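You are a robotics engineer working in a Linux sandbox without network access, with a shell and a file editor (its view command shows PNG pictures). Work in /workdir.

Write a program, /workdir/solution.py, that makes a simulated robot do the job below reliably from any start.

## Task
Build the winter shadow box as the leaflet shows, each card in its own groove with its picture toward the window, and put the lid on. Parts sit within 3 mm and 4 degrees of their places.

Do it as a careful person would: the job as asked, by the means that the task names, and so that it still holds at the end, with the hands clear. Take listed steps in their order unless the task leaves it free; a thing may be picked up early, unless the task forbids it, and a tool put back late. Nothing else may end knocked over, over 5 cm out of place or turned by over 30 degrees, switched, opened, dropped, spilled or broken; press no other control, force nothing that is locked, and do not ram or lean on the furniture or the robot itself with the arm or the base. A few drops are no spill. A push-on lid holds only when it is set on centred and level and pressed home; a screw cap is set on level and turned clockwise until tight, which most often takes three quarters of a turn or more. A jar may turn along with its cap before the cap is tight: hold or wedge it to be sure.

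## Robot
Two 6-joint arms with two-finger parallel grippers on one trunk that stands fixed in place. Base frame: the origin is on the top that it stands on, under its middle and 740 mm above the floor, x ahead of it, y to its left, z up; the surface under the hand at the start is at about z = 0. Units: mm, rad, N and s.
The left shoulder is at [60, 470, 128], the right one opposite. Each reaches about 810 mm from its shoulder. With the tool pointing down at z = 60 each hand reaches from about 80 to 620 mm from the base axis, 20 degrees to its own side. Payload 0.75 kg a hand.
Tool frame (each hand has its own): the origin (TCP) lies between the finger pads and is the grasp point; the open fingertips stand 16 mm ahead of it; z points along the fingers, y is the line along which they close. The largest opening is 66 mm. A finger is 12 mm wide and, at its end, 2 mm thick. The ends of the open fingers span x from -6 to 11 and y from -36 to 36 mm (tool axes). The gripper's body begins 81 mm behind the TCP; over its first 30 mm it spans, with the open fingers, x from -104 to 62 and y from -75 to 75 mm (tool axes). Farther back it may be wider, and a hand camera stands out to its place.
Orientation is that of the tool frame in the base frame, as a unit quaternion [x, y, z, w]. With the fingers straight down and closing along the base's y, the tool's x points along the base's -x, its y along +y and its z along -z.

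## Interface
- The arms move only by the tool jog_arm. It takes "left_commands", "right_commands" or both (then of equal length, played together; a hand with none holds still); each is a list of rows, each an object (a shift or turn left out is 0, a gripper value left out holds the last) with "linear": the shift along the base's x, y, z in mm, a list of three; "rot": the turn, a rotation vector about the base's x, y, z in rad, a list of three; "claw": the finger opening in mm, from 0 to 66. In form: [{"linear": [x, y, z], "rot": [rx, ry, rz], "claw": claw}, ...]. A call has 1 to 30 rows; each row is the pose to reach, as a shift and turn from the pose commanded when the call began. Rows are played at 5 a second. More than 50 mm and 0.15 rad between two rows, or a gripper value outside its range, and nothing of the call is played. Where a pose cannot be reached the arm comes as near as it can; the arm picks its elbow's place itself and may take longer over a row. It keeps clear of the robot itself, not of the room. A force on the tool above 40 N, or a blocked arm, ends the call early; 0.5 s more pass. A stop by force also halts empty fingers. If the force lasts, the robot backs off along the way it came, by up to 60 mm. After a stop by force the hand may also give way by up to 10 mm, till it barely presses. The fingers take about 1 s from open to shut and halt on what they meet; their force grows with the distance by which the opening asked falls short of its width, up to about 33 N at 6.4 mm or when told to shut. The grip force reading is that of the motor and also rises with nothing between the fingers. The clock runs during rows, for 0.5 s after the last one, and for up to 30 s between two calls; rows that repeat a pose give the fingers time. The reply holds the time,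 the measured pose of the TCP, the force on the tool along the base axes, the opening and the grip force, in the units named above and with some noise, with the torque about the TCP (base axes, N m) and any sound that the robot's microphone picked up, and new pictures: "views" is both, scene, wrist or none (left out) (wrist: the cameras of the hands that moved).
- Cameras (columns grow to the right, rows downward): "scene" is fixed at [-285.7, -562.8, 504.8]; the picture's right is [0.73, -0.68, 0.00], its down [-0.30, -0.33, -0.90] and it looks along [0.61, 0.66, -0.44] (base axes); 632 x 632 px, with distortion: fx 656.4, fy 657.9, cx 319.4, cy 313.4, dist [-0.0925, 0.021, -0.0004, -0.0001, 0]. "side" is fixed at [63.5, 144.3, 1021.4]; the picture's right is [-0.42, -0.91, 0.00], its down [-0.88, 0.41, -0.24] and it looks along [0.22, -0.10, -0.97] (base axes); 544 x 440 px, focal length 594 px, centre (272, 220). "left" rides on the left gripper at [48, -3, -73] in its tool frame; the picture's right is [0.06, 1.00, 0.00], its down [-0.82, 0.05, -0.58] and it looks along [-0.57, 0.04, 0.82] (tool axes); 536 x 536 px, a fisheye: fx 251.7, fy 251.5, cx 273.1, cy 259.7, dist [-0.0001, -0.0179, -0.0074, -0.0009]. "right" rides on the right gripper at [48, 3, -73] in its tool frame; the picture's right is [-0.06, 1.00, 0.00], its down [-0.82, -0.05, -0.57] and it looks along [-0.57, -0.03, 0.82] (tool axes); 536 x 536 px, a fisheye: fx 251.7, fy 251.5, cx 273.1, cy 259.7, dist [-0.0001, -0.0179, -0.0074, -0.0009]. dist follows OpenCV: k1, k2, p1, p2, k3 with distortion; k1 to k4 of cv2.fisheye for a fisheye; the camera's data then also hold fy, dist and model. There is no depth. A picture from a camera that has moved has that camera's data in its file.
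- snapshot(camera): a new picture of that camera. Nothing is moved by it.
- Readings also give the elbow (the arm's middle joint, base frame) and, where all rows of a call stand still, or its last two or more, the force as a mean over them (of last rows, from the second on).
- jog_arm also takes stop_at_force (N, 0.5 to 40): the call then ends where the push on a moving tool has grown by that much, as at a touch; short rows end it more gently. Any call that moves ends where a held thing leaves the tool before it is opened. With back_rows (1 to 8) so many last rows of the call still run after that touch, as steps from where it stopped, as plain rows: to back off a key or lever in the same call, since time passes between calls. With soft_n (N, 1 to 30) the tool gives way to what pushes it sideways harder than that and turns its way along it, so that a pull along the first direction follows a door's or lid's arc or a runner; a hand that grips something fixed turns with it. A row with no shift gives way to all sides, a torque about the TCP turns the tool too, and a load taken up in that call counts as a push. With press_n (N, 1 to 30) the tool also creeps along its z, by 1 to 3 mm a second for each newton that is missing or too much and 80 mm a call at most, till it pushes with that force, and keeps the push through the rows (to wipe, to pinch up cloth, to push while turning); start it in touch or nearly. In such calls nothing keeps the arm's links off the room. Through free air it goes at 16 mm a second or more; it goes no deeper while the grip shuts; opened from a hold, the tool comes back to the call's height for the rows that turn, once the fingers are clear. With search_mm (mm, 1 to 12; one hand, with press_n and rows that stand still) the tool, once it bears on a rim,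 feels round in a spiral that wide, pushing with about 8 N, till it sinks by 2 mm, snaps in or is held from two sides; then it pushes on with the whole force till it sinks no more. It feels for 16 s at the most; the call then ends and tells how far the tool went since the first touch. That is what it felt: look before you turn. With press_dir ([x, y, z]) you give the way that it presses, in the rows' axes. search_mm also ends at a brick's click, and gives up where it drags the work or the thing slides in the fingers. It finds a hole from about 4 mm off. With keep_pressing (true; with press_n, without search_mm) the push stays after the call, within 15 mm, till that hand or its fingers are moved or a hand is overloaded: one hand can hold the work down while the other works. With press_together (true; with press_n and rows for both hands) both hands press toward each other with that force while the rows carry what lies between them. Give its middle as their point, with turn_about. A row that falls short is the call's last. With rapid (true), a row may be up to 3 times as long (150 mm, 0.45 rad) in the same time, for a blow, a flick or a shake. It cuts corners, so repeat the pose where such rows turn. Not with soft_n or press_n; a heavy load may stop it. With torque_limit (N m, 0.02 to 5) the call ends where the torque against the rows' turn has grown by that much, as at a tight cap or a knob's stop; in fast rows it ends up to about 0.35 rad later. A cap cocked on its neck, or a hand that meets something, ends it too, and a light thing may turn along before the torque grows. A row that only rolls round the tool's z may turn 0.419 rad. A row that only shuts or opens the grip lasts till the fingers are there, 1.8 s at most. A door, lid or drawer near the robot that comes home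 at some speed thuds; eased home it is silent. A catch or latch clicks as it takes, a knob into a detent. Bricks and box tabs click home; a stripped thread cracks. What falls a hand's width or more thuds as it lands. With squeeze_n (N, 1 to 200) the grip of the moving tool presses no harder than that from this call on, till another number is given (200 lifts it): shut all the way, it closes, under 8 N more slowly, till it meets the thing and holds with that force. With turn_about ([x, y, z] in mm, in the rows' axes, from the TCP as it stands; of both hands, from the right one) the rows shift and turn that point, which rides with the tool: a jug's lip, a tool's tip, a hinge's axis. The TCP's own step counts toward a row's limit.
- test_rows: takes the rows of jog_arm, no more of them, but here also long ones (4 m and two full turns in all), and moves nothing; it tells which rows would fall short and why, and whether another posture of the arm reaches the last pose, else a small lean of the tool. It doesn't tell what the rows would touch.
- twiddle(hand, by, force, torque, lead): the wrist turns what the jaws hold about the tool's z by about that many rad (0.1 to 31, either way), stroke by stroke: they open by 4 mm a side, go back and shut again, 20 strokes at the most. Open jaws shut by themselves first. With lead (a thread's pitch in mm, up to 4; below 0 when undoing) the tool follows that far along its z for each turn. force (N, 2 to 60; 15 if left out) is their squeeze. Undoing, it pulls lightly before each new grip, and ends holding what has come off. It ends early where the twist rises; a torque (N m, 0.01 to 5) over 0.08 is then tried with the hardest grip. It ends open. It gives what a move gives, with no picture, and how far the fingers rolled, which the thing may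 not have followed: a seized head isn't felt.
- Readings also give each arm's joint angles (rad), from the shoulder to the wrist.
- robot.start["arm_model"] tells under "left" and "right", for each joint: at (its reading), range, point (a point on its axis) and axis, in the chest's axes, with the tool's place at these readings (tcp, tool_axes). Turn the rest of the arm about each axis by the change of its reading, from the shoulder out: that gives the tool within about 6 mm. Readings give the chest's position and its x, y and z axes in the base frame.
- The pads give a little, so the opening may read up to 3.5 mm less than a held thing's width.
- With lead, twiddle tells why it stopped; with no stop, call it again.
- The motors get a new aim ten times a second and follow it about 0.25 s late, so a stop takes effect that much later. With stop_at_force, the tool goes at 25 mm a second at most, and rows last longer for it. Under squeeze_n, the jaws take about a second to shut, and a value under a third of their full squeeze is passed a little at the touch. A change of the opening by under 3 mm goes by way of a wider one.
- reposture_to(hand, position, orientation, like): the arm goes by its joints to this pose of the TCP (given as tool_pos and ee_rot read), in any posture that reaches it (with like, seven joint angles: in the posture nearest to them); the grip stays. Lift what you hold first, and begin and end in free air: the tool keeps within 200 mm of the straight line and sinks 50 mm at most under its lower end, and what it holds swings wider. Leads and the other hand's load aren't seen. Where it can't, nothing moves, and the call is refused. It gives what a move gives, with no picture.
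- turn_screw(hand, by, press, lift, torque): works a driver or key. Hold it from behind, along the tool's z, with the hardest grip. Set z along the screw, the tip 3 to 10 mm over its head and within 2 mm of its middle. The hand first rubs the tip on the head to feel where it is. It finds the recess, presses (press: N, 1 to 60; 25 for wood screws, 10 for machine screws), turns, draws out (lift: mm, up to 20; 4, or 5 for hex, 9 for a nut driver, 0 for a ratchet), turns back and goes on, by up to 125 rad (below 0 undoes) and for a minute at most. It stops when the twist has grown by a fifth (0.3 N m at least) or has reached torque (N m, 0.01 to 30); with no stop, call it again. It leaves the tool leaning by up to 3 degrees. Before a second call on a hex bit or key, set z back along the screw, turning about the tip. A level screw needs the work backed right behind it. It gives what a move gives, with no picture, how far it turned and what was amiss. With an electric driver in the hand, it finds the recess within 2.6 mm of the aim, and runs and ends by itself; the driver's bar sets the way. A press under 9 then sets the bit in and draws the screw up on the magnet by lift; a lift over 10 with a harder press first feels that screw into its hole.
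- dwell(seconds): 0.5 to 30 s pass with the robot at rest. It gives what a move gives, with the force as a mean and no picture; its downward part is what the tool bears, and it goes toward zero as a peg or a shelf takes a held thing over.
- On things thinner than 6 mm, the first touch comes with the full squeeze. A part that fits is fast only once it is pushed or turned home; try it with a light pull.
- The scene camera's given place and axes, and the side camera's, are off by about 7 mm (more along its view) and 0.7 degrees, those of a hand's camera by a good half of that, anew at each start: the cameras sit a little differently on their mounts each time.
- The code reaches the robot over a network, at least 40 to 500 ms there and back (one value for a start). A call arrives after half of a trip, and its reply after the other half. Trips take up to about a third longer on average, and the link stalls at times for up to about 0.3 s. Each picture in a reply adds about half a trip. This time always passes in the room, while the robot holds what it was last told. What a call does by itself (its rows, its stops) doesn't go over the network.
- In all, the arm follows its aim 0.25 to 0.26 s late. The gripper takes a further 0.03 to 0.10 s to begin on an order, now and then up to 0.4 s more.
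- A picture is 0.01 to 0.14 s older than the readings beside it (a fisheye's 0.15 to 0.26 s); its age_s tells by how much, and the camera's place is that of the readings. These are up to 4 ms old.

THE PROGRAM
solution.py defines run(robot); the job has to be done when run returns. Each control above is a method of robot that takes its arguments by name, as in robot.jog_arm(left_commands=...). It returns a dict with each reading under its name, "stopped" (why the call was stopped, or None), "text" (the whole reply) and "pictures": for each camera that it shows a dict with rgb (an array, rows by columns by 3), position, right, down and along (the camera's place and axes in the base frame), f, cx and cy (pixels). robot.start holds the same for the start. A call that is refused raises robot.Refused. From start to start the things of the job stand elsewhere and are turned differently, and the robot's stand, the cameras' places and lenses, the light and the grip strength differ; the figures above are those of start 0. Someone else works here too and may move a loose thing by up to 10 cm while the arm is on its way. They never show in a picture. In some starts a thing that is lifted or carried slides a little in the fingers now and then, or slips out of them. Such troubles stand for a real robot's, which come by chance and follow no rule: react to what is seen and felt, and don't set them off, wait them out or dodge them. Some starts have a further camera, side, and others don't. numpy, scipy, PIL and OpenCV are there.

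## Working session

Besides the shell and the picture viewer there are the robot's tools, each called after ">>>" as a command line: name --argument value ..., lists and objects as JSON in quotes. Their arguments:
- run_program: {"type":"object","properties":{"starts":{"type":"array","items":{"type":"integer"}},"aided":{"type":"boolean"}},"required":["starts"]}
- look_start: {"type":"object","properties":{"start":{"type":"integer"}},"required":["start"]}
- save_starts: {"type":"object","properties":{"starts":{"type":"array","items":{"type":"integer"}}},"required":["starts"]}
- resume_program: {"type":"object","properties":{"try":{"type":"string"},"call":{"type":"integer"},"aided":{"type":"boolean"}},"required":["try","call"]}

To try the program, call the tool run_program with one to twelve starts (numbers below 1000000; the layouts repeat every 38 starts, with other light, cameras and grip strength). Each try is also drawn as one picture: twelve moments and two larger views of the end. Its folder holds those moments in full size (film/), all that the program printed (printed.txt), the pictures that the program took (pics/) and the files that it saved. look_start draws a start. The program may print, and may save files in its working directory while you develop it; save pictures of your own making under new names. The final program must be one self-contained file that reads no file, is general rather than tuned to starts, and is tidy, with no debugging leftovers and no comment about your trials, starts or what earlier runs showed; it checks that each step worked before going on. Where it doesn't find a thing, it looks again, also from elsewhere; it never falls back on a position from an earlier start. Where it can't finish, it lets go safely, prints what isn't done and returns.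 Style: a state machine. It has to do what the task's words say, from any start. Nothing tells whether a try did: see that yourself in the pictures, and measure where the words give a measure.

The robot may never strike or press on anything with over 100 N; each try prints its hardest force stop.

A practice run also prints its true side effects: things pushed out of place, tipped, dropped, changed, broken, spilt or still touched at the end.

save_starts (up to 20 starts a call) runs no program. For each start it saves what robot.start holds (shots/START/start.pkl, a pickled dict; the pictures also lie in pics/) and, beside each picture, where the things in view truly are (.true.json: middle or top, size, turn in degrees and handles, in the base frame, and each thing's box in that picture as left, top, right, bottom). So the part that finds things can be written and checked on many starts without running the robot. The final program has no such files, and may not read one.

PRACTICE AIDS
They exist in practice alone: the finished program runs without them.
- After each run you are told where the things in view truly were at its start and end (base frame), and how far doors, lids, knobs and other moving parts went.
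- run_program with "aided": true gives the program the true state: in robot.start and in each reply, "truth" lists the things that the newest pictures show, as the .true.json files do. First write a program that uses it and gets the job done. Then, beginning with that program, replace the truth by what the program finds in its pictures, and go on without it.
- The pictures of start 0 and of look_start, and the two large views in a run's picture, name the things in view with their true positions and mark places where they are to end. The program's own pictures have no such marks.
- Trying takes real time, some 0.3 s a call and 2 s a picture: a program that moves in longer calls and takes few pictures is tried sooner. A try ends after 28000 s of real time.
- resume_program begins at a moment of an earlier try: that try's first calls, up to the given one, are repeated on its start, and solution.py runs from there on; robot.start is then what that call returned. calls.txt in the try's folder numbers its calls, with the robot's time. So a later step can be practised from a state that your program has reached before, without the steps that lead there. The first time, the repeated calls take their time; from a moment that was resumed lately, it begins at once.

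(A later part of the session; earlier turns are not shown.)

```bash
cd /workdir; ls; ls src tools runs; wc -l src/*.py tools/*.py; cat src/a_geom.py src/b_vision.py src/c_shapes.py
```

```text
pics
runs
shots
solution.py
src
start0
tools
v
runs:
003_start2
004_start2
005_start2
006_start0
006_start12
006_start2

src:
a_geom.py
b_vision.py
c_shapes.py

tools:
arm.py
base0.py
base1.py
cv.py
dev.py
feas.py
geo.py
kin.py
mont.py
show.py
summ.py
summ2.py
t1.py
t2.py
t3.py
t4.py
t5.py
t6.py
t7.py
t8.py
t9.py
   67 src/a_geom.py
  246 src/b_vision.py
   38 src/c_shapes.py
   25 tools/arm.py
   34 tools/base0.py
   63 tools/base1.py
   40 tools/cv.py
   22 tools/dev.py
   22 tools/feas.py
   65 tools/geo.py
   19 tools/kin.py
   16 tools/mont.py
   13 tools/show.py
   10 tools/summ.py
   15 tools/summ2.py
   11 tools/t1.py
   19 tools/t2.py
   33 tools/t3.py
   10 tools/t4.py
   23 tools/t5.py
   12 tools/t6.py
   16 tools/t7.py
   17 tools/t8.py
   30 tools/t9.py
  866 total
from collections import namedtuple

import cv2
import numpy as np
from scipy.optimize import least_squares, linear_sum_assignment
from scipy.spatial.transform import Rotation

X, Y, Z = np.eye(3)
DEG = np.pi / 180


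# ------------------------------------------------------------------ poses (4 x 4, mm)

def pose(p=(0, 0, 0), R=None):
    T = np.eye(4)
    T[:3, 3] = p
    if R is not None:
        T[:3, :3] = R
    return T


def turn(rotvec):
    return pose(R=Rotation.from_rotvec(rotvec).as_matrix())


def inv(T):
    return pose(-T[:3, :3].T @ T[:3, 3], T[:3, :3].T)


def apply(T, points):
    return np.asarray(points, float) @ T[:3, :3].T + T[:3, 3]


def from_six(v):
    """Pose from a shift and a rotation vector."""
    return pose(v[:3]) @ turn(v[3:6])


def to_six(T):
    return np.r_[T[:3, 3], Rotation.from_matrix(T[:3, :3]).as_rotvec()]


def gap(T, goal):
    """Shift and turn, along the base axes, that take T to goal."""
    return np.r_[goal[:3, 3] - T[:3, 3], Rotation.from_matrix(goal[:3, :3] @ T[:3, :3].T).as_rotvec()]


def shifted(T, six):
    return pose(T[:3, 3] + six[:3], (turn(six[3:]) @ T)[:3, :3])


def standing(x, y, yaw, z=0.0):
    return pose((x, y, z)) @ turn(yaw * Z)


def yaw_of(T):
    return np.arctan2(T[1, 0], T[0, 0])


def nearest_rotation(M):
    u, _, vt = np.linalg.svd(np.asarray(M, float))
    return u @ vt


def unit(v):
    return v / (np.linalg.norm(v, axis=-1, keepdims=True) + 1e-12)


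# ------------------------------------------------------------------ pictures and edge fitting

class Picture:
    """A hand camera's picture with its lens, and a mask that leaves out the gripper."""

    def __init__(self, data):
        self.rgb = np.asarray(data["rgb"])
        self.focal = np.array([data["f"], data.get("fy", data["f"])], float)
        self.centre = np.array([data["cx"], data["cy"]], float)
        self.dist = np.asarray(data["dist"], float)
        axes = np.array([data["right"], data["down"], data["along"]], float).T
        self.read_pose = pose(data["position"], nearest_rotation(axes))
        self.smooth = cv2.GaussianBlur(self.rgb.astype(np.float32), (0, 0), 0.7)
        self.log = np.log(self.smooth + 25)
        rows, cols = np.indices(self.rgb.shape[:2])
        height, width = rows.shape
        self.lit = np.hypot(rows - height / 2, cols - width / 2) < 0.5 * min(rows.shape) - 12
        self.lit &= np.hypot(rows - self.centre[1], cols - self.centre[0]) < 0.5 * min(rows.shape) - 8
        self.free = self.lit & ~self.gripper_mask()

    def gripper_mask(self):
        top, low = self.smooth.max(2), self.smooth.min(2)
        height, width = top.shape
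        limit = 0.42 * np.percentile(top[self.lit], 85)
        dark = ((top < limit) & (top - low < 6 + 0.22 * top)).astype(np.uint8)
        dark = cv2.morphologyEx(dark, cv2.MORPH_OPEN, np.ones((5, 5), np.uint8))
        dark[:int(0.3 * height)] = 0
        _, labels = cv2.connectedComponents(dark)
        own = np.isin(labels, np.unique(labels[int(0.7 * height):])) & (dark > 0)
        return cv2.dilate(own.astype(np.uint8), np.ones((9, 9), np.uint8)) > 0

    def project(self, points):
        """Pixels of points given in the camera's frame."""
        radius = np.hypot(points[..., 0], points[..., 1]) + 1e-9
        angle = np.minimum(np.arctan2(radius, points[..., 2]), 1.35)
        k, a2 = self.dist, angle * angle
        scale = angle * (1 + a2 * (k[0] + a2 * (k[1] + a2 * (k[2] + a2 * k[3])))) / radius
        return points[..., :2] * scale[..., None] * self.focal + self.centre

    def inside(self, mask, uv):
        col = np.clip(np.round(uv[..., 0]).astype(int), 0, mask.shape[1] - 1)
        row = np.clip(np.round(uv[..., 1]).astype(int), 0, mask.shape[0] - 1)
        return mask[row, col]

    @staticmethod
    def sample(image, uv):
        uv = uv.astype(np.float32)
        return cv2.remap(image, uv[..., 0], uv[..., 1], cv2.INTER_LINEAR, borderMode=cv2.BORDER_REPLICATE)

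    def slopes(self, uv, normal, reach, step=0.5):
        """Change of log colour per pixel along each normal, within reach of uv."""
        offsets = np.arange(-reach - step, reach + 1.5 * step, step)
        line = uv[:, None] + offsets[None, :, None] * normal[:, None]
        along = normal[:, None, ::-1] * [0.8, -0.8]
        ahead, behind = line + 0.6 * normal[:, None], line - 0.6 * normal[:, None]
        change = sum(self.sample(self.log, ahead + s * along) - self.sample(self.log, behind + s * along)
                     for s in (-1, 1))
        return offsets, change / 2.4


Edge = namedtuple("Edge", "a b bright tag mode", defaults=(None, "", None))
Fit = namedtuple("Fit", "pose modes score support information")


class Shape:
    """Straight edges of a thing, the boxes that may hide them, and ways in which it may deform.

    An edge's `bright` points to its brighter side where that is known. Its `mode` maps
    points to their shifts per unit of each deformation.
    """

    def __init__(self, edges, boxes=(), mode_spread=(), spacing=3.0):
        self.edges, self.mode_spread = edges, np.array(mode_spread, float)
        self.boxes = np.array(boxes, float).reshape(-1, 2, 3)
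        points, along, bright, tags, modes, index = [], [], [], [], [], []
        for i, edge in enumerate(edges):
            a, span = np.array(edge.a, float), np.subtract(edge.b, edge.a)
            count = max(1, int(round(np.linalg.norm(span) / spacing)))
            run = a + np.outer((np.arange(count) + 0.5) / count, span)
            points.append(run)
            along += [span / count] * count
            bright += [np.zeros(3) if edge.bright is None else edge.bright] * count
            tags += [edge.tag] * count
            index += [i] * count
            modes.append(edge.mode(run) if edge.mode else np.zeros((count, len(self.mode_spread), 3)))
        self.points, self.modes = np.concatenate(points), np.concatenate(modes)
        self.along, self.bright = np.array(along, float), np.array(bright, float)
        self.tags, self.index = np.array(tags), np.array(index)

    def bent(self, modes):
        return self.points + np.einsum("nkj,k->nj", self.modes, modes)


def hidden(points, eye, boxes, skin=0.2):
    """Which points lie behind one of the axis-parallel boxes, seen from eye."""
    if not len(boxes):
        return np.zeros(len(points), bool)
    ray = eye - points
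    ray = np.where(np.abs(ray) < 1e-9, 1e-9, ray)[:, None]
    near, far = (boxes[None, :, 0] + skin - points[:, None]) / ray, (boxes[None, :, 1] - skin - points[:, None]) / ray
    enter, leave = np.minimum(near, far).max(2), np.maximum(near, far).min(2)
    return ((enter < leave) & (leave > 0) & (enter < 1)).any(1)


Sight = namedtuple("Sight", "index uv normal sign weight")


def sight(pic, shape, T, modes, blockers=(), mask=None):
    """Where the visible edge points of a shape at pose T (camera frame) fall in the picture."""
    points = shape.bent(modes)
    seen = apply(T, points)
    uv = pic.project(seen)
    ok = pic.inside(pic.free if mask is None else mask, uv)
    ok[ok] = ~hidden(shape.points[ok], inv(T)[:3, 3], shape.boxes)
    for frame, boxes in blockers:
        ok[ok] = ~hidden(apply(inv(frame), seen[ok]), inv(frame)[:3, 3], boxes)
    index = np.nonzero(ok)[0]
    seen, uv = seen[index], uv[index]
    tangent = (pic.project(seen + 0.1 * shape.along[index] @ T[:3, :3].T) - uv) * 10
    normal = unit(tangent)[:, ::-1] * [1, -1]
    sign = ((pic.project(seen + 0.1 * shape.bright[index] @ T[:3, :3].T) - uv) * normal).sum(1) * 10
    sign = np.where(np.abs(sign) > 0.15, np.sign(sign), 0)
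    return Sight(index, uv, normal, sign, np.minimum(np.linalg.norm(tangent, axis=1) / 3, 1.5))


def edge_strength(pic, view, reach):
    offsets, slope = pic.slopes(view.uv, view.normal, reach)
    strength = np.sqrt((slope ** 2).mean(2) + 2 * slope.var(2))
    wrong_way = view.sign[:, None] * slope.mean(2) < 0
    return offsets, np.where(wrong_way, 0, strength)


def edge_peaks(pic, view, reach):
    """Sub-pixel offsets and trust (0 to 1) of all edges that cross each point's normal."""
    offsets, strength = edge_strength(pic, view, reach)
    left, mid, right = strength[:, :-2], strength[:, 1:-1], strength[:, 2:]
    peak = (mid > left) & (mid >= right) & (mid > 0.012)
    fine = np.clip(0.25 * (left - right) / np.minimum(left - 2 * mid + right, -1e-9), -0.25, 0.25)
    return offsets[1:-1] + fine, np.where(peak, mid ** 2 / (mid ** 2 + 0.035 ** 2), 0)


def image_jacobian(pic, shape, T, modes, view):
    """Pixels along the normals per shift and turn of the shape (own axes) and per deformation."""
    points = shape.bent(modes)[view.index]
    seen = apply(T, points)
    per_mm = np.stack([((pic.project(seen + 0.01 * T[:3, k]) - view.uv) * view.normal).sum(1) * 100
                       for k in range(3)], 1)
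    return np.hstack([per_mm, np.cross(points, per_mm), np.einsum("nkj,nj->nk", shape.modes[view.index], per_mm)])


def fit_shape(pic, shape, start, prior, reaches=(4, 2.5, 1.5), modes=None, blockers=(), mask=None):
    """Moves a shape from its start pose (camera frame) onto the picture's edges.

    prior is (pose, 6 x 6 information in that pose's own axes).
    """
    T, count = start, len(shape.mode_spread)
    modes = np.zeros(count) if modes is None else np.array(modes, float)
    pull = np.zeros((6 + count, 6 + count))
    pull[:6, :6], pull[6:, 6:] = prior[1], np.diag(shape.mode_spread ** -2.0)
    information = pull
    for reach in reaches:
        view = sight(pic, shape, T, modes, blockers, mask)
        if len(view.index) < 8:
            return Fit(T, modes, 0.0, {}, information[:6, :6])
        found, trust = edge_peaks(pic, view, reach)
        J = image_jacobian(pic, shape, T, modes, view)
        away, step = np.r_[to_six(inv(prior[0]) @ T), modes], np.zeros(6 + count)
        for width in reach * np.array([0.7, 0.55, 0.45, 0.35, 0.3, 0.3]):
            liking = trust * np.exp(-0.5 * ((found - (J @ step)[:, None]) / width) ** 2)
            best = liking.argmax(1)[:, None]
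            target = np.take_along_axis(found, best, 1)[:, 0]
            weight = np.take_along_axis(liking, best, 1)[:, 0] * view.weight / (0.5 + width) ** 2
            information = J.T @ (J * weight[:, None])
            step = np.linalg.solve(information + pull, J.T @ (weight * target) - pull @ away)
        T, modes = T @ from_six(step), modes + step[6:]
    view = sight(pic, shape, T, modes, blockers, mask)
    if len(view.index) < 8:
        return Fit(T, modes, 0.0, {}, information[:6, :6])
    found, trust = edge_peaks(pic, view, 1.5)
    match = (trust * np.exp(-0.5 * (found / 0.7) ** 2)).max(1)
    tags = shape.tags[view.index]
    support = {tag: ((match * view.weight)[tags == tag].sum(), view.weight[tags == tag].sum()) for tag in set(tags)}
    information = information + np.diag(np.r_[np.zeros(6), shape.mode_spread ** -2.0])
    if count:
        information = information[:6, :6] - information[:6, 6:] @ np.linalg.solve(information[6:, 6:],
                                                                                  information[6:, :6])
    return Fit(T, modes, (match * view.weight).sum() / (view.weight.sum() + 5), support, information)


def spread(mm, degrees, about=(0, 0, 0)):
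    """Information of a pose that is known to so many mm and degrees about a point of its own."""
    lever = np.eye(6)
    lever[:3, 3:] = np.cross(np.eye(3), about).T
    sigma = np.r_[np.broadcast_to(mm, 3), np.broadcast_to(degrees, 3) * DEG]
    return lever.T @ np.diag(sigma ** -2.0) @ lever


def sweep(pic, camera, shape, centre, radius, yaws, keep=6, cell=1.5):
    """Poses on the table, within radius of centre, at which a shape's level edges match best."""
    level = [e for e in shape.edges if abs(e.a[2] - e.b[2]) < 1e-6 and e.tag in shape.outline]
    half = int((radius + 115) / cell)
    size, rim = 2 * half + 1, int(112 / cell)
    ticks = (np.arange(size) - half) * cell
    east, north = np.meshgrid(ticks + centre[0], ticks + centre[1])
    layers = {}
    for height in {e.a[2] for e in level}:
        uv = pic.project(apply(inv(camera), np.dstack([east, north, np.full_like(east, height)])))
        flat = cv2.GaussianBlur(pic.sample(pic.log, uv), (0, 0), 0.8)
        layers[height] = np.dstack([flat, pic.inside(pic.free, uv).astype(np.float32)])
    found = []
    for yaw in yaws:
        warp = cv2.getRotationMatrix2D((half, half), yaw / DEG, 1.0)
        maps = {}
        for height, layer in layers.items():
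            turned = cv2.warpAffine(layer, warp, (size, size))
            colour, free = np.ascontiguousarray(turned[..., :3]), turned[..., 3] > 0.99
            slope = [cv2.Sobel(colour, cv2.CV_32F, 1 - k, k, scale=0.125) for k in (0, 1)]
            grey = [cv2.transform(s, np.full((1, 3), 1 / 3, np.float32)) for s in slope]
            power = [3 * cv2.transform(s * s, np.full((1, 3), 1 / 3, np.float32)) - 2 * g * g
                     for s, g in zip(slope, grey)]
            for k in (0, 1):
                clear = np.maximum(power[k] - 3 * power[1 - k], 0) / (power[k] + 0.02 ** 2)
                for sign in (-1, 0, 1):
                    answer = cv2.dilate(clear * (sign * grey[k] >= 0), np.ones((3, 3), np.uint8))
                    maps[height, k, sign] = np.cumsum(np.where(free, answer, np.float32(0.25)), axis=k)
        total, length = 0, 0
        for e in level:
            low, high = np.round(np.sort([e.a[:2], e.b[:2]], axis=0) / cell).astype(int)
            k = int(high[0] - low[0] > high[1] - low[1])
            sums = maps[e.a[2], k, 0 if e.bright is None else int(np.sign(e.bright[k]))]
            total = total + (sums[rim + high[1]:size - rim + high[1], rim + high[0]:size - rim + high[0]]
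                             - sums[rim + low[1]:size - rim + low[1], rim + low[0]:size - rim + low[0]])
            length += (high - low).max()
        for _ in range(3):
            row, col = np.unravel_index(total.argmax(), total.shape)
            place = standing(*centre[:2], yaw) @ pose((ticks[rim + col], ticks[rim + row], 0))
            found.append((total[row, col] / length, place))
            total[max(row - 4, 0):row + 5, max(col - 4, 0):col + 5] = 0
    chosen = []
    for score, place in sorted(found, key=lambda item: -item[0]):
        if len(chosen) < keep and all(np.linalg.norm(gap(place, other) / [6, 6, 6, 1, 1, 7 * DEG]) > 1
                                      for _, other in chosen):
            chosen.append((score, place))
    return chosen


# ------------------------------------------------------------------ the things of the job
# Case, racks and cards: x along the cards, -y the way the pictures and the window face, z up.

CARD_HALF, CARD_HEIGHT = 65.0, 105.0
RIM, FLOOR, RIB_TOP = 134.0, 22.0, 127.2
WALL_IN, WALL_OUT = (65.5, 44.0), (71.5, 50.0)
GROOVES = 38.5 - 11.0 * np.arange(8)


def ring(half_x, half_y, z, tag, bright=0):
    """Edges of a level rectangle; bright is 1 where the outside is brighter, -1 the inside."""
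    edges = []
    for s in (-1, 1):
        edges.append(Edge((s * half_x, -half_y, z), (s * half_x, half_y, z), bright * s * X if bright else None, tag))
        edges.append(Edge((-half_x, s * half_y, z), (half_x, s * half_y, z), bright * s * Y if bright else None, tag))
    return edges


def case_shape(filled=0):
    """The case with cards in its first so many grooves."""
    (xi, yi), (xo, yo) = WALL_IN, WALL_OUT
    edges = ring(xo + 0.1, yo + 0.1, RIM, "rim") + ring(xi - 0.1, yi - 0.1, RIM, "rim", 1)
    edges += ring(74, 53, 0, "foot")
    edges += [Edge((-60, -yi, 125), (60, -yi, 125), None, "window"), Edge((-60, -yo, 125), (60, -yo, 125), None, "window"),
              Edge((-60, -53, 21), (60, -53, 21), None, "window")]
    boxes = [((-xo, yi, 0), (xo, yo, RIM)), ((-xo, -yo, 125), (xo, -yi, RIM)), ((-74, -53, 0), (74, 53, 21))]
    for s in (-1, 1):
        boxes.append(((min(s * xi, s * xo), -yo, 0), (max(s * xi, s * xo), yo, RIM)))
        edges += [Edge((s * xo, t * yo, 26), (s * xo, t * yo, 130), None, "corner") for t in (-1, 1)]
        for y in GROOVES[filled:]:
            edges += [Edge((s * 60.5, y + t * 1.5, 40), (s * 60.5, y + t * 1.5, 121), t * Y, "rib") for t in (-1, 1)]
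    if filled:
        boxes.append(((-xi, GROOVES[filled - 1] - 1, FLOOR), (xi, yi, FLOOR + CARD_HEIGHT)))
    shape = Shape(edges, boxes)
    shape.outline = ("rim",)
    return shape
```

```bash
cd /workdir; cat tools/dev.py tools/show.py tools/arm.py tools/base1.py; cat solution.py; cat tools/t9.py
```

```text
import sys,pickle,glob,json,time
import numpy as np
from PIL import Image
np.set_printoptions(suppress=True,precision=2,linewidth=220)
for f in sorted(glob.glob('/workdir/src/[a-y]_*.py')): exec(compile(open(f).read(),f,'exec'))
from mont import mont
def overlay(pic,items,sc=2,img=None,mask=None):
    if img is None: img=cv2.resize(pic.rgb,None,fx=sc,fy=sc,interpolation=cv2.INTER_CUBIC)
    for shape,T,modes,*c in items:
        v=sight(pic,shape,T,np.zeros(len(shape.mode_spread)) if modes is None else modes,mask=mask)
        for u in (v.uv+.5)*sc-.5: cv2.circle(img,tuple(np.round(u*16).astype(int)),10 if sc>1 else 4,c[0] if c else (0,255,0),-1,cv2.LINE_AA,4)
    return img
def save(ims,cols,name='a'): Image.fromarray(mont(ims,cols)).save(f'/workdir/v/{name}.png')
def label(i,t): cv2.putText(i,str(t),(5,22),0,0.6,(255,0,0),2); return i
def shot(s): return pickle.load(open(f'/workdir/shots/{s}/start.pkl','rb'))
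def layout(s):
    th={}
    for f in glob.glob(f'/workdir/shots/{s}/pics/*.true.json'):
        for t in json.load(open(f))['things']: th[t['name']]=t
    return th
def tpose(t): return standing(*t['centre'][:2],t['yaw']*DEG)
def sup(f): return ' '.join(f'{k}:{a:.0f}/{b:.0f}' for k,(a,b) in sorted(f.support.items()))
import sys,cv2,numpy as np
from mont import mont
from PIL import Image
out,cols,sc=sys.argv[1],int(sys.argv[2]),float(sys.argv[3])
ims=[]
for f in sys.argv[4:]:
    crop=None
    if ':' in f: f,crop=f.split(':'); crop=[int(x) for x in crop.split(',')]
    i=np.array(Image.open(f).convert('RGB'))
    if crop: i=i[crop[1]:crop[3],crop[0]:crop[2]]
    i=cv2.resize(i,None,fx=sc,fy=sc,interpolation=cv2.INTER_CUBIC if sc>1 else cv2.INTER_AREA)
    cv2.putText(i,f.split('/')[-1][:-4],(5,20),0,0.6,(255,0,0),2); ims.append(i)
Image.fromarray(mont(ims,cols)).save(out)
from cv import *
class Kin:
    def __init__(s,m,chest=(0,0,128)):
        k=[0,1,3,4,5,6]
        s.q0=np.array(m['at'])[k]; s.pt=np.array(m['point'])[k]+chest; s.ax=np.array(m['axis'])[k]; s.ax/=np.linalg.norm(s.ax,axis=1)[:,None]
        s.rng=np.array(m['range'])[k]
        u,_,vt=np.linalg.svd(np.array(m['tool_axes']).T); s.T0=T_(u@vt,np.array(m['tcp'])+chest)
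    def fk(s,q,jac=False):
        T=np.eye(4); A=[];P=[]
        for i in range(6):
            A.append(T[:3,:3]@s.ax[i]);P.append(ap(T,s.pt[i]))
            R=Ro.from_rotvec(s.ax[i]*(q[i]-s.q0[i])).as_matrix(); T=T@T_(R,s.pt[i]-R@s.pt[i])
        T=T@s.T0
        if not jac: return T
        A=np.array(A);P=np.array(P)
        return T,np.vstack([np.cross(A,T[:3,3]-P).T,A.T])
    def ik(s,T,q):
        q=np.array(q,float)
        for _ in range(30):
            F,J=s.fk(q,True); e=np.r_[T[:3,3]-F[:3,3],Ro.from_matrix(T[:3,:3]@F[:3,:3].T).as_rotvec()]
            d=np.linalg.solve(J,e); q+=d/max(1,np.abs(d).max()/.3)
            if np.abs(d).max()<1e-7: break
        return q
def rd(r,h): return T_(Ro.from_quat(r[h+'_ee_rot']).as_matrix(),r[h+'_tool_pos'])
def rq(r,h): return np.array(r[h+'_joint angles'])[[0,1,3,4,5,6]]
import numpy as np, pickle
from scipy.spatial.transform import Rotation as Ro
def toolR(yaw,tilt=0.0,side=0.0):
    """tool down; yaw = direction of tool -x; tilt>0 points the fingers toward that direction"""
    R0=np.array([[-1.,0,0],[0,1,0],[0,0,-1]])
    return Ro.from_euler('z',yaw,degrees=True).as_matrix()@Ro.from_euler('y',-tilt,degrees=True).as_matrix()@Ro.from_euler('x',side,degrees=True).as_matrix()@R0
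class Rig:
    def __init__(s,robot):
        s.r=robot; s.last=robot.start; s.log=[]
        s.cmd={h:(np.array(s.last[h+'_tool_pos'],float),Ro.from_quat(s.last[h+'_ee_rot']).as_matrix()) for h in('left','right')}
        s.rec(robot.start,'start')
    def rec(s,rep,tag):
        d={k:v for k,v in rep.items()}
        d['tag']=tag; d['cmd']={h:(s.cmd[h][0].copy(),s.cmd[h][1].copy()) for h in s.cmd}
        s.log.append(d); s.last=rep
    def save(s): pickle.dump(s.log,open('log.pkl','wb'))
    def move(s,h,p,R=None,claw=None,views=None,step=30,rstep=0.12,hold=1,tag='',**kw):
        p0,R0=s.cmd[h]; p=np.array(p,float); R=R0 if R is None else R
        rv=Ro.from_matrix(R@R0.T).as_rotvec()
        n=int(max(1,np.ceil(np.linalg.norm(p-p0)/step),np.ceil(np.linalg.norm(rv)/rstep)))
        fr=[(k+1)/n for k in range(n)]+[1]*hold
        done=0
        while fr:
            part,fr=fr[:30],fr[30:]
            rows=[dict(linear=((p-p0)*(f-done)).tolist(),rot=(rv*(f-done)).tolist()) for f in part]
            if claw is not None:
                for r in rows: r['claw']=claw
            a={h+'_commands':rows}; a.update(kw)
            if views and not fr: a['views']=views
            rep=s.r.jog_arm(**a); done=part[-1]
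        s.cmd[h]=(p,R); s.rec(rep,tag)
        e=Ro.from_matrix(Ro.from_quat(rep[h+'_ee_rot']).as_matrix()@R.T).as_rotvec()
        print(tag,h,'t',rep['t'],'cmd',p.round(1),'err',(np.array(rep[h+'_tool_pos'])-p).round(1),np.degrees(e).round(1),'F',rep[h+'_force'],'w',rep[h+'_width'],rep['stopped'])
        return rep
def T_(R=np.eye(3),p=(0,0,0)):
    T=np.eye(4);T[:3,:3]=R;T[:3,3]=p;return T
def inv(T): return T_(T[:3,:3].T,-T[:3,:3].T@T[:3,3])
def ap(T,P): return P@T[:3,:3].T+T[:3,3]
def ex(v): return T_(Ro.from_rotvec(v[3:6]).as_matrix(),v[:3])
class Kin:
    def __init__(s,m,chest=(0,0,128)):
        k=[0,1,3,4,5,6]
        s.q0=np.array(m['at'])[k]; s.pt=np.array(m['point'])[k]+chest; s.ax=np.array(m['axis'])[k]; s.ax/=np.linalg.norm(s.ax,axis=1)[:,None]
        s.rng=np.array(m['range'])[k]
        u,_,vt=np.linalg.svd(np.array(m['tool_axes']).T); s.T0=T_(u@vt,np.array(m['tcp'])+chest)
    def fk(s,q,jac=False):
        T=np.eye(4); A=[];P=[]
        for i in range(6):
            A.append(T[:3,:3]@s.ax[i]);P.append(ap(T,s.pt[i]))
            R=Ro.from_rotvec(s.ax[i]*(q[i]-s.q0[i])).as_matrix(); T=T@T_(R,s.pt[i]-R@s.pt[i])
        T=T@s.T0
        if not jac: return T
        A=np.array(A);P=np.array(P)
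        return T,np.vstack([np.cross(A,T[:3,3]-P).T,A.T])
    def ik(s,T,q):
        q=np.array(q,float)
        for _ in range(30):
            F,J=s.fk(q,True); e=np.r_[T[:3,3]-F[:3,3],Ro.from_matrix(T[:3,:3]@F[:3,:3].T).as_rotvec()]
            d=np.linalg.solve(J,e); q+=d/max(1,np.abs(d).max()/.3)
            if np.abs(d).max()<1e-7: break
        return q
def rd(r,h): return T_(Ro.from_quat(r[h+'_ee_rot']).as_matrix(),r[h+'_tool_pos'])
def rq(r,h): return np.array(r[h+'_joint angles'])[[0,1,3,4,5,6]]
import numpy as np, pickle
from scipy.spatial.transform import Rotation as Ro
def toolR(yaw,tilt=0.0,side=0.0):
    """tool down; yaw = direction of tool -x; tilt>0 points the fingers toward that direction"""
    R0=np.array([[-1.,0,0],[0,1,0],[0,0,-1]])
    return Ro.from_euler('z',yaw,degrees=True).as_matrix()@Ro.from_euler('y',-tilt,degrees=True).as_matrix()@Ro.from_euler('x',side,degrees=True).as_matrix()@R0
class Rig:
    def __init__(s,robot):
        s.r=robot; s.last=robot.start; s.log=[]
        s.cmd={h:(np.array(s.last[h+'_tool_pos'],float),Ro.from_quat(s.last[h+'_ee_rot']).as_matrix()) for h in('left','right')}
        s.rec(robot.start,'start')
    def rec(s,rep,tag):
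        d={k:v for k,v in rep.items()}
        d['tag']=tag; d['cmd']={h:(s.cmd[h][0].copy(),s.cmd[h][1].copy()) for h in s.cmd}
        s.log.append(d); s.last=rep
    def save(s): pickle.dump(s.log,open('log.pkl','wb'))
    def move(s,h,p,R=None,claw=None,views=None,step=30,rstep=0.12,hold=1,tag='',**kw):
        p0,R0=s.cmd[h]; p=np.array(p,float); R=R0 if R is None else R
        rv=Ro.from_matrix(R@R0.T).as_rotvec()
        n=int(max(1,np.ceil(np.linalg.norm(p-p0)/step),np.ceil(np.linalg.norm(rv)/rstep)))
        fr=[(k+1)/n for k in range(n)]+[1]*hold
        done=0
        while fr:
            part,fr=fr[:30],fr[30:]
            rows=[dict(linear=((p-p0)*(f-done)).tolist(),rot=(rv*(f-done)).tolist()) for f in part]
            if claw is not None:
                for r in rows: r['claw']=claw
            a={h+'_commands':rows}; a.update(kw)
            if views and not fr: a['views']=views
            rep=s.r.jog_arm(**a); done=part[-1]
        s.cmd[h]=(p,R); s.rec(rep,tag)
        e=Ro.from_matrix(Ro.from_quat(rep[h+'_ee_rot']).as_matrix()@R.T).as_rotvec()
        print(tag,h,'t',rep['t'],'cmd',p.round(1),'err',(np.array(rep[h+'_tool_pos'])-p).round(1),np.degrees(e).round(1),'F',rep[h+'_force'],'w',rep[h+'_width'],rep['stopped'])
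        return rep
def T_(R=np.eye(3),p=(0,0,0)):
    T=np.eye(4);T[:3,:3]=R;T[:3,3]=p;return T
def inv(T): return T_(T[:3,:3].T,-T[:3,:3].T@T[:3,3])
def ap(T,P): return P@T[:3,:3].T+T[:3,3]
def ex(v): return T_(Ro.from_rotvec(v[3:6]).as_matrix(),v[:3])
class Kin:
    def __init__(s,m,chest=(0,0,128)):
        k=[0,1,3,4,5,6]
        s.q0=np.array(m['at'])[k]; s.pt=np.array(m['point'])[k]+chest; s.ax=np.array(m['axis'])[k]; s.ax/=np.linalg.norm(s.ax,axis=1)[:,None]
        s.rng=np.array(m['range'])[k]
        u,_,vt=np.linalg.svd(np.array(m['tool_axes']).T); s.T0=T_(u@vt,np.array(m['tcp'])+chest)
    def fk(s,q,jac=False):
        T=np.eye(4); A=[];P=[]
        for i in range(6):
            A.append(T[:3,:3]@s.ax[i]);P.append(ap(T,s.pt[i]))
            R=Ro.from_rotvec(s.ax[i]*(q[i]-s.q0[i])).as_matrix(); T=T@T_(R,s.pt[i]-R@s.pt[i])
        T=T@s.T0
        if not jac: return T
        A=np.array(A);P=np.array(P)
        return T,np.vstack([np.cross(A,T[:3,3]-P).T,A.T])
    def ik(s,T,q):
        q=np.array(q,float)
        for _ in range(30):
            F,J=s.fk(q,True); e=np.r_[T[:3,3]-F[:3,3],Ro.from_matrix(T[:3,:3]@F[:3,:3].T).as_rotvec()]
            d=np.linalg.solve(J,e); q+=d/max(1,np.abs(d).max()/.3)
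            if np.abs(d).max()<1e-7: break
        return q
def rd(r,h): return T_(Ro.from_quat(r[h+'_ee_rot']).as_matrix(),r[h+'_tool_pos'])
def rq(r,h): return np.array(r[h+'_joint angles'])[[0,1,3,4,5,6]]
def run(robot):
    g=Rig(robot)
    T={t['name']:t for t in robot.start['truth']}
    c=np.array(T['shadow box case']['centre']); c[2]=0
    g.move('right',[280,-300,280],toolR(0))
    K=Kin(robot.start['arm_model']['left'])
    rep=g.move('left',c+[0,0,245],toolR(-90),tag='a',hold=3)
    p=c+[0,0,245.]
    for i in range(10): g.move('left',p,tag='zero',hold=0)
    for i in range(6): g.move('left',p,tag='zero4',hold=4)
    for i in range(14): p=p-[0,0,2]; g.move('left',p,tag='hold3',hold=3)
    for i in range(10): p=p-[0,0,2]; g.move('left',p,tag='tiny',hold=0,step=0.4)
    for i in range(10): p=p-[0,0,2]; g.move('left',p,tag='one',hold=0)
    g.move('left',c+[0,0,260],toolR(-90))
    rng=np.random.default_rng(1)
    sh=np.array([60,470,0]); u=(c-sh)/np.linalg.norm(c-sh); az=np.degrees(np.arctan2(u[1],u[0]))
    q=rq(rep,'left')
    for k,yaw in enumerate([-170,-150,-130,-110,-90,-90,-70,-50,-30,-10,10,30,50,70,90,60,20,-20,-60,-100,-140]):
        for _ in range(200):
            tilt=rng.uniform(-25,25); side=rng.uniform(-25,25); R=toolR(yaw,tilt,side); dist=rng.uniform(150,260)
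            ang=np.radians(rng.uniform(5,22)); look=R@np.array([-np.sin(ang),0,np.cos(ang)])
            cam=c+[0,0,134]-look*dist+rng.normal(0,10,3); p=cam-R@np.array([48,-3,-73.])
            w=p-200*R[:,2]-[60,470,128]
            if p[2]<190 or np.linalg.norm(w)>585 or p[0]>420 or w[0]<40: continue
            q1=K.ik(T_(R,p),q)
            if abs(q1[4])<2.05 and abs(q1[5])<2.95: q=q1; break
        else: continue
        g.move('left',p,R,tag='cal',views='wrist',hold=3)
    g.save()
from dev import *
from arm import Kin,rq,rd
D=pickle.load(open('/workdir/v/cal2.pkl','rb'))
for s,data in D.items():
    K=Kin(shot(s)['arm_model']['left']); W0=tpose(layout(s)['shadow box case'])
    if s==12: W0=standing(258,128,10*DEG)
    M=np.mean([inv(rd(r,'left'))@C for r,C,*_ in data],0); M[:3,:3]=nearest_rotation(M[:3,:3])
    qs=[K.ik(C@inv(M),rq(r,'left')) for r,C,*_ in data]
    def feats(q):
        T,J=K.fk(q,True)
        # gravity levers
        A=J[3:].T; out=[]
        for pt in (T[:3,3]-120*T[:3,2],T[:3,3]-200*T[:3,2],T[:3,3]-120*T[:3,2]-100*T[:3,0]):
            Jp=J[:3].T+np.cross(A,pt-T[:3,3]); out.append(-Jp[:,2]/100)
        return np.array(out)
    F=[feats(q) for q in qs]
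    def res(x,lvl):
        out=[]
        for q,f,(r,C,T,sc,info) in zip(qs,F,data):
            dq=x[:6].copy()
            if lvl>=1: dq+=x[15:21]*f[0]
            if lvl>=2: dq+=x[21:27]*(f[2]-f[0])
            if lvl>=3: dq+=x[27:33]*np.tanh(f[0]*8)
            P=K.fk(q+dq*1e-3)@M@from_six(x[6:12]*[1,1,1,1e-3,1e-3,1e-3])
            W=W0@pose((x[12],x[13],0))@turn(Z*x[14]*1e-3)
            e=gap(P@T@pose((0,0,134)),W@pose((0,0,134))); out.append(e*[1,1,1,200,200,200])
        return np.r_[np.ravel(out),x[:6]/300,x[6:9]/10,x[9:12]/20,x[12:14]/.5,x[14]/5,x[15:]/300]
    for lvl in range(4):
        r=least_squares(res,np.zeros(33),args=(lvl,)); e=r.fun[:6*len(data)].reshape(-1,6)
        print(s,lvl,'rms mm',e[:,:3].std(0),'mrad',e[:,3:].std(0)*5,'\n    off',r.x[:6].round(),'mount',r.x[6:12].round(1),'sag',r.x[15:21].round(1),r.x[21:27].round(1),r.x[27:33].round(1))
```

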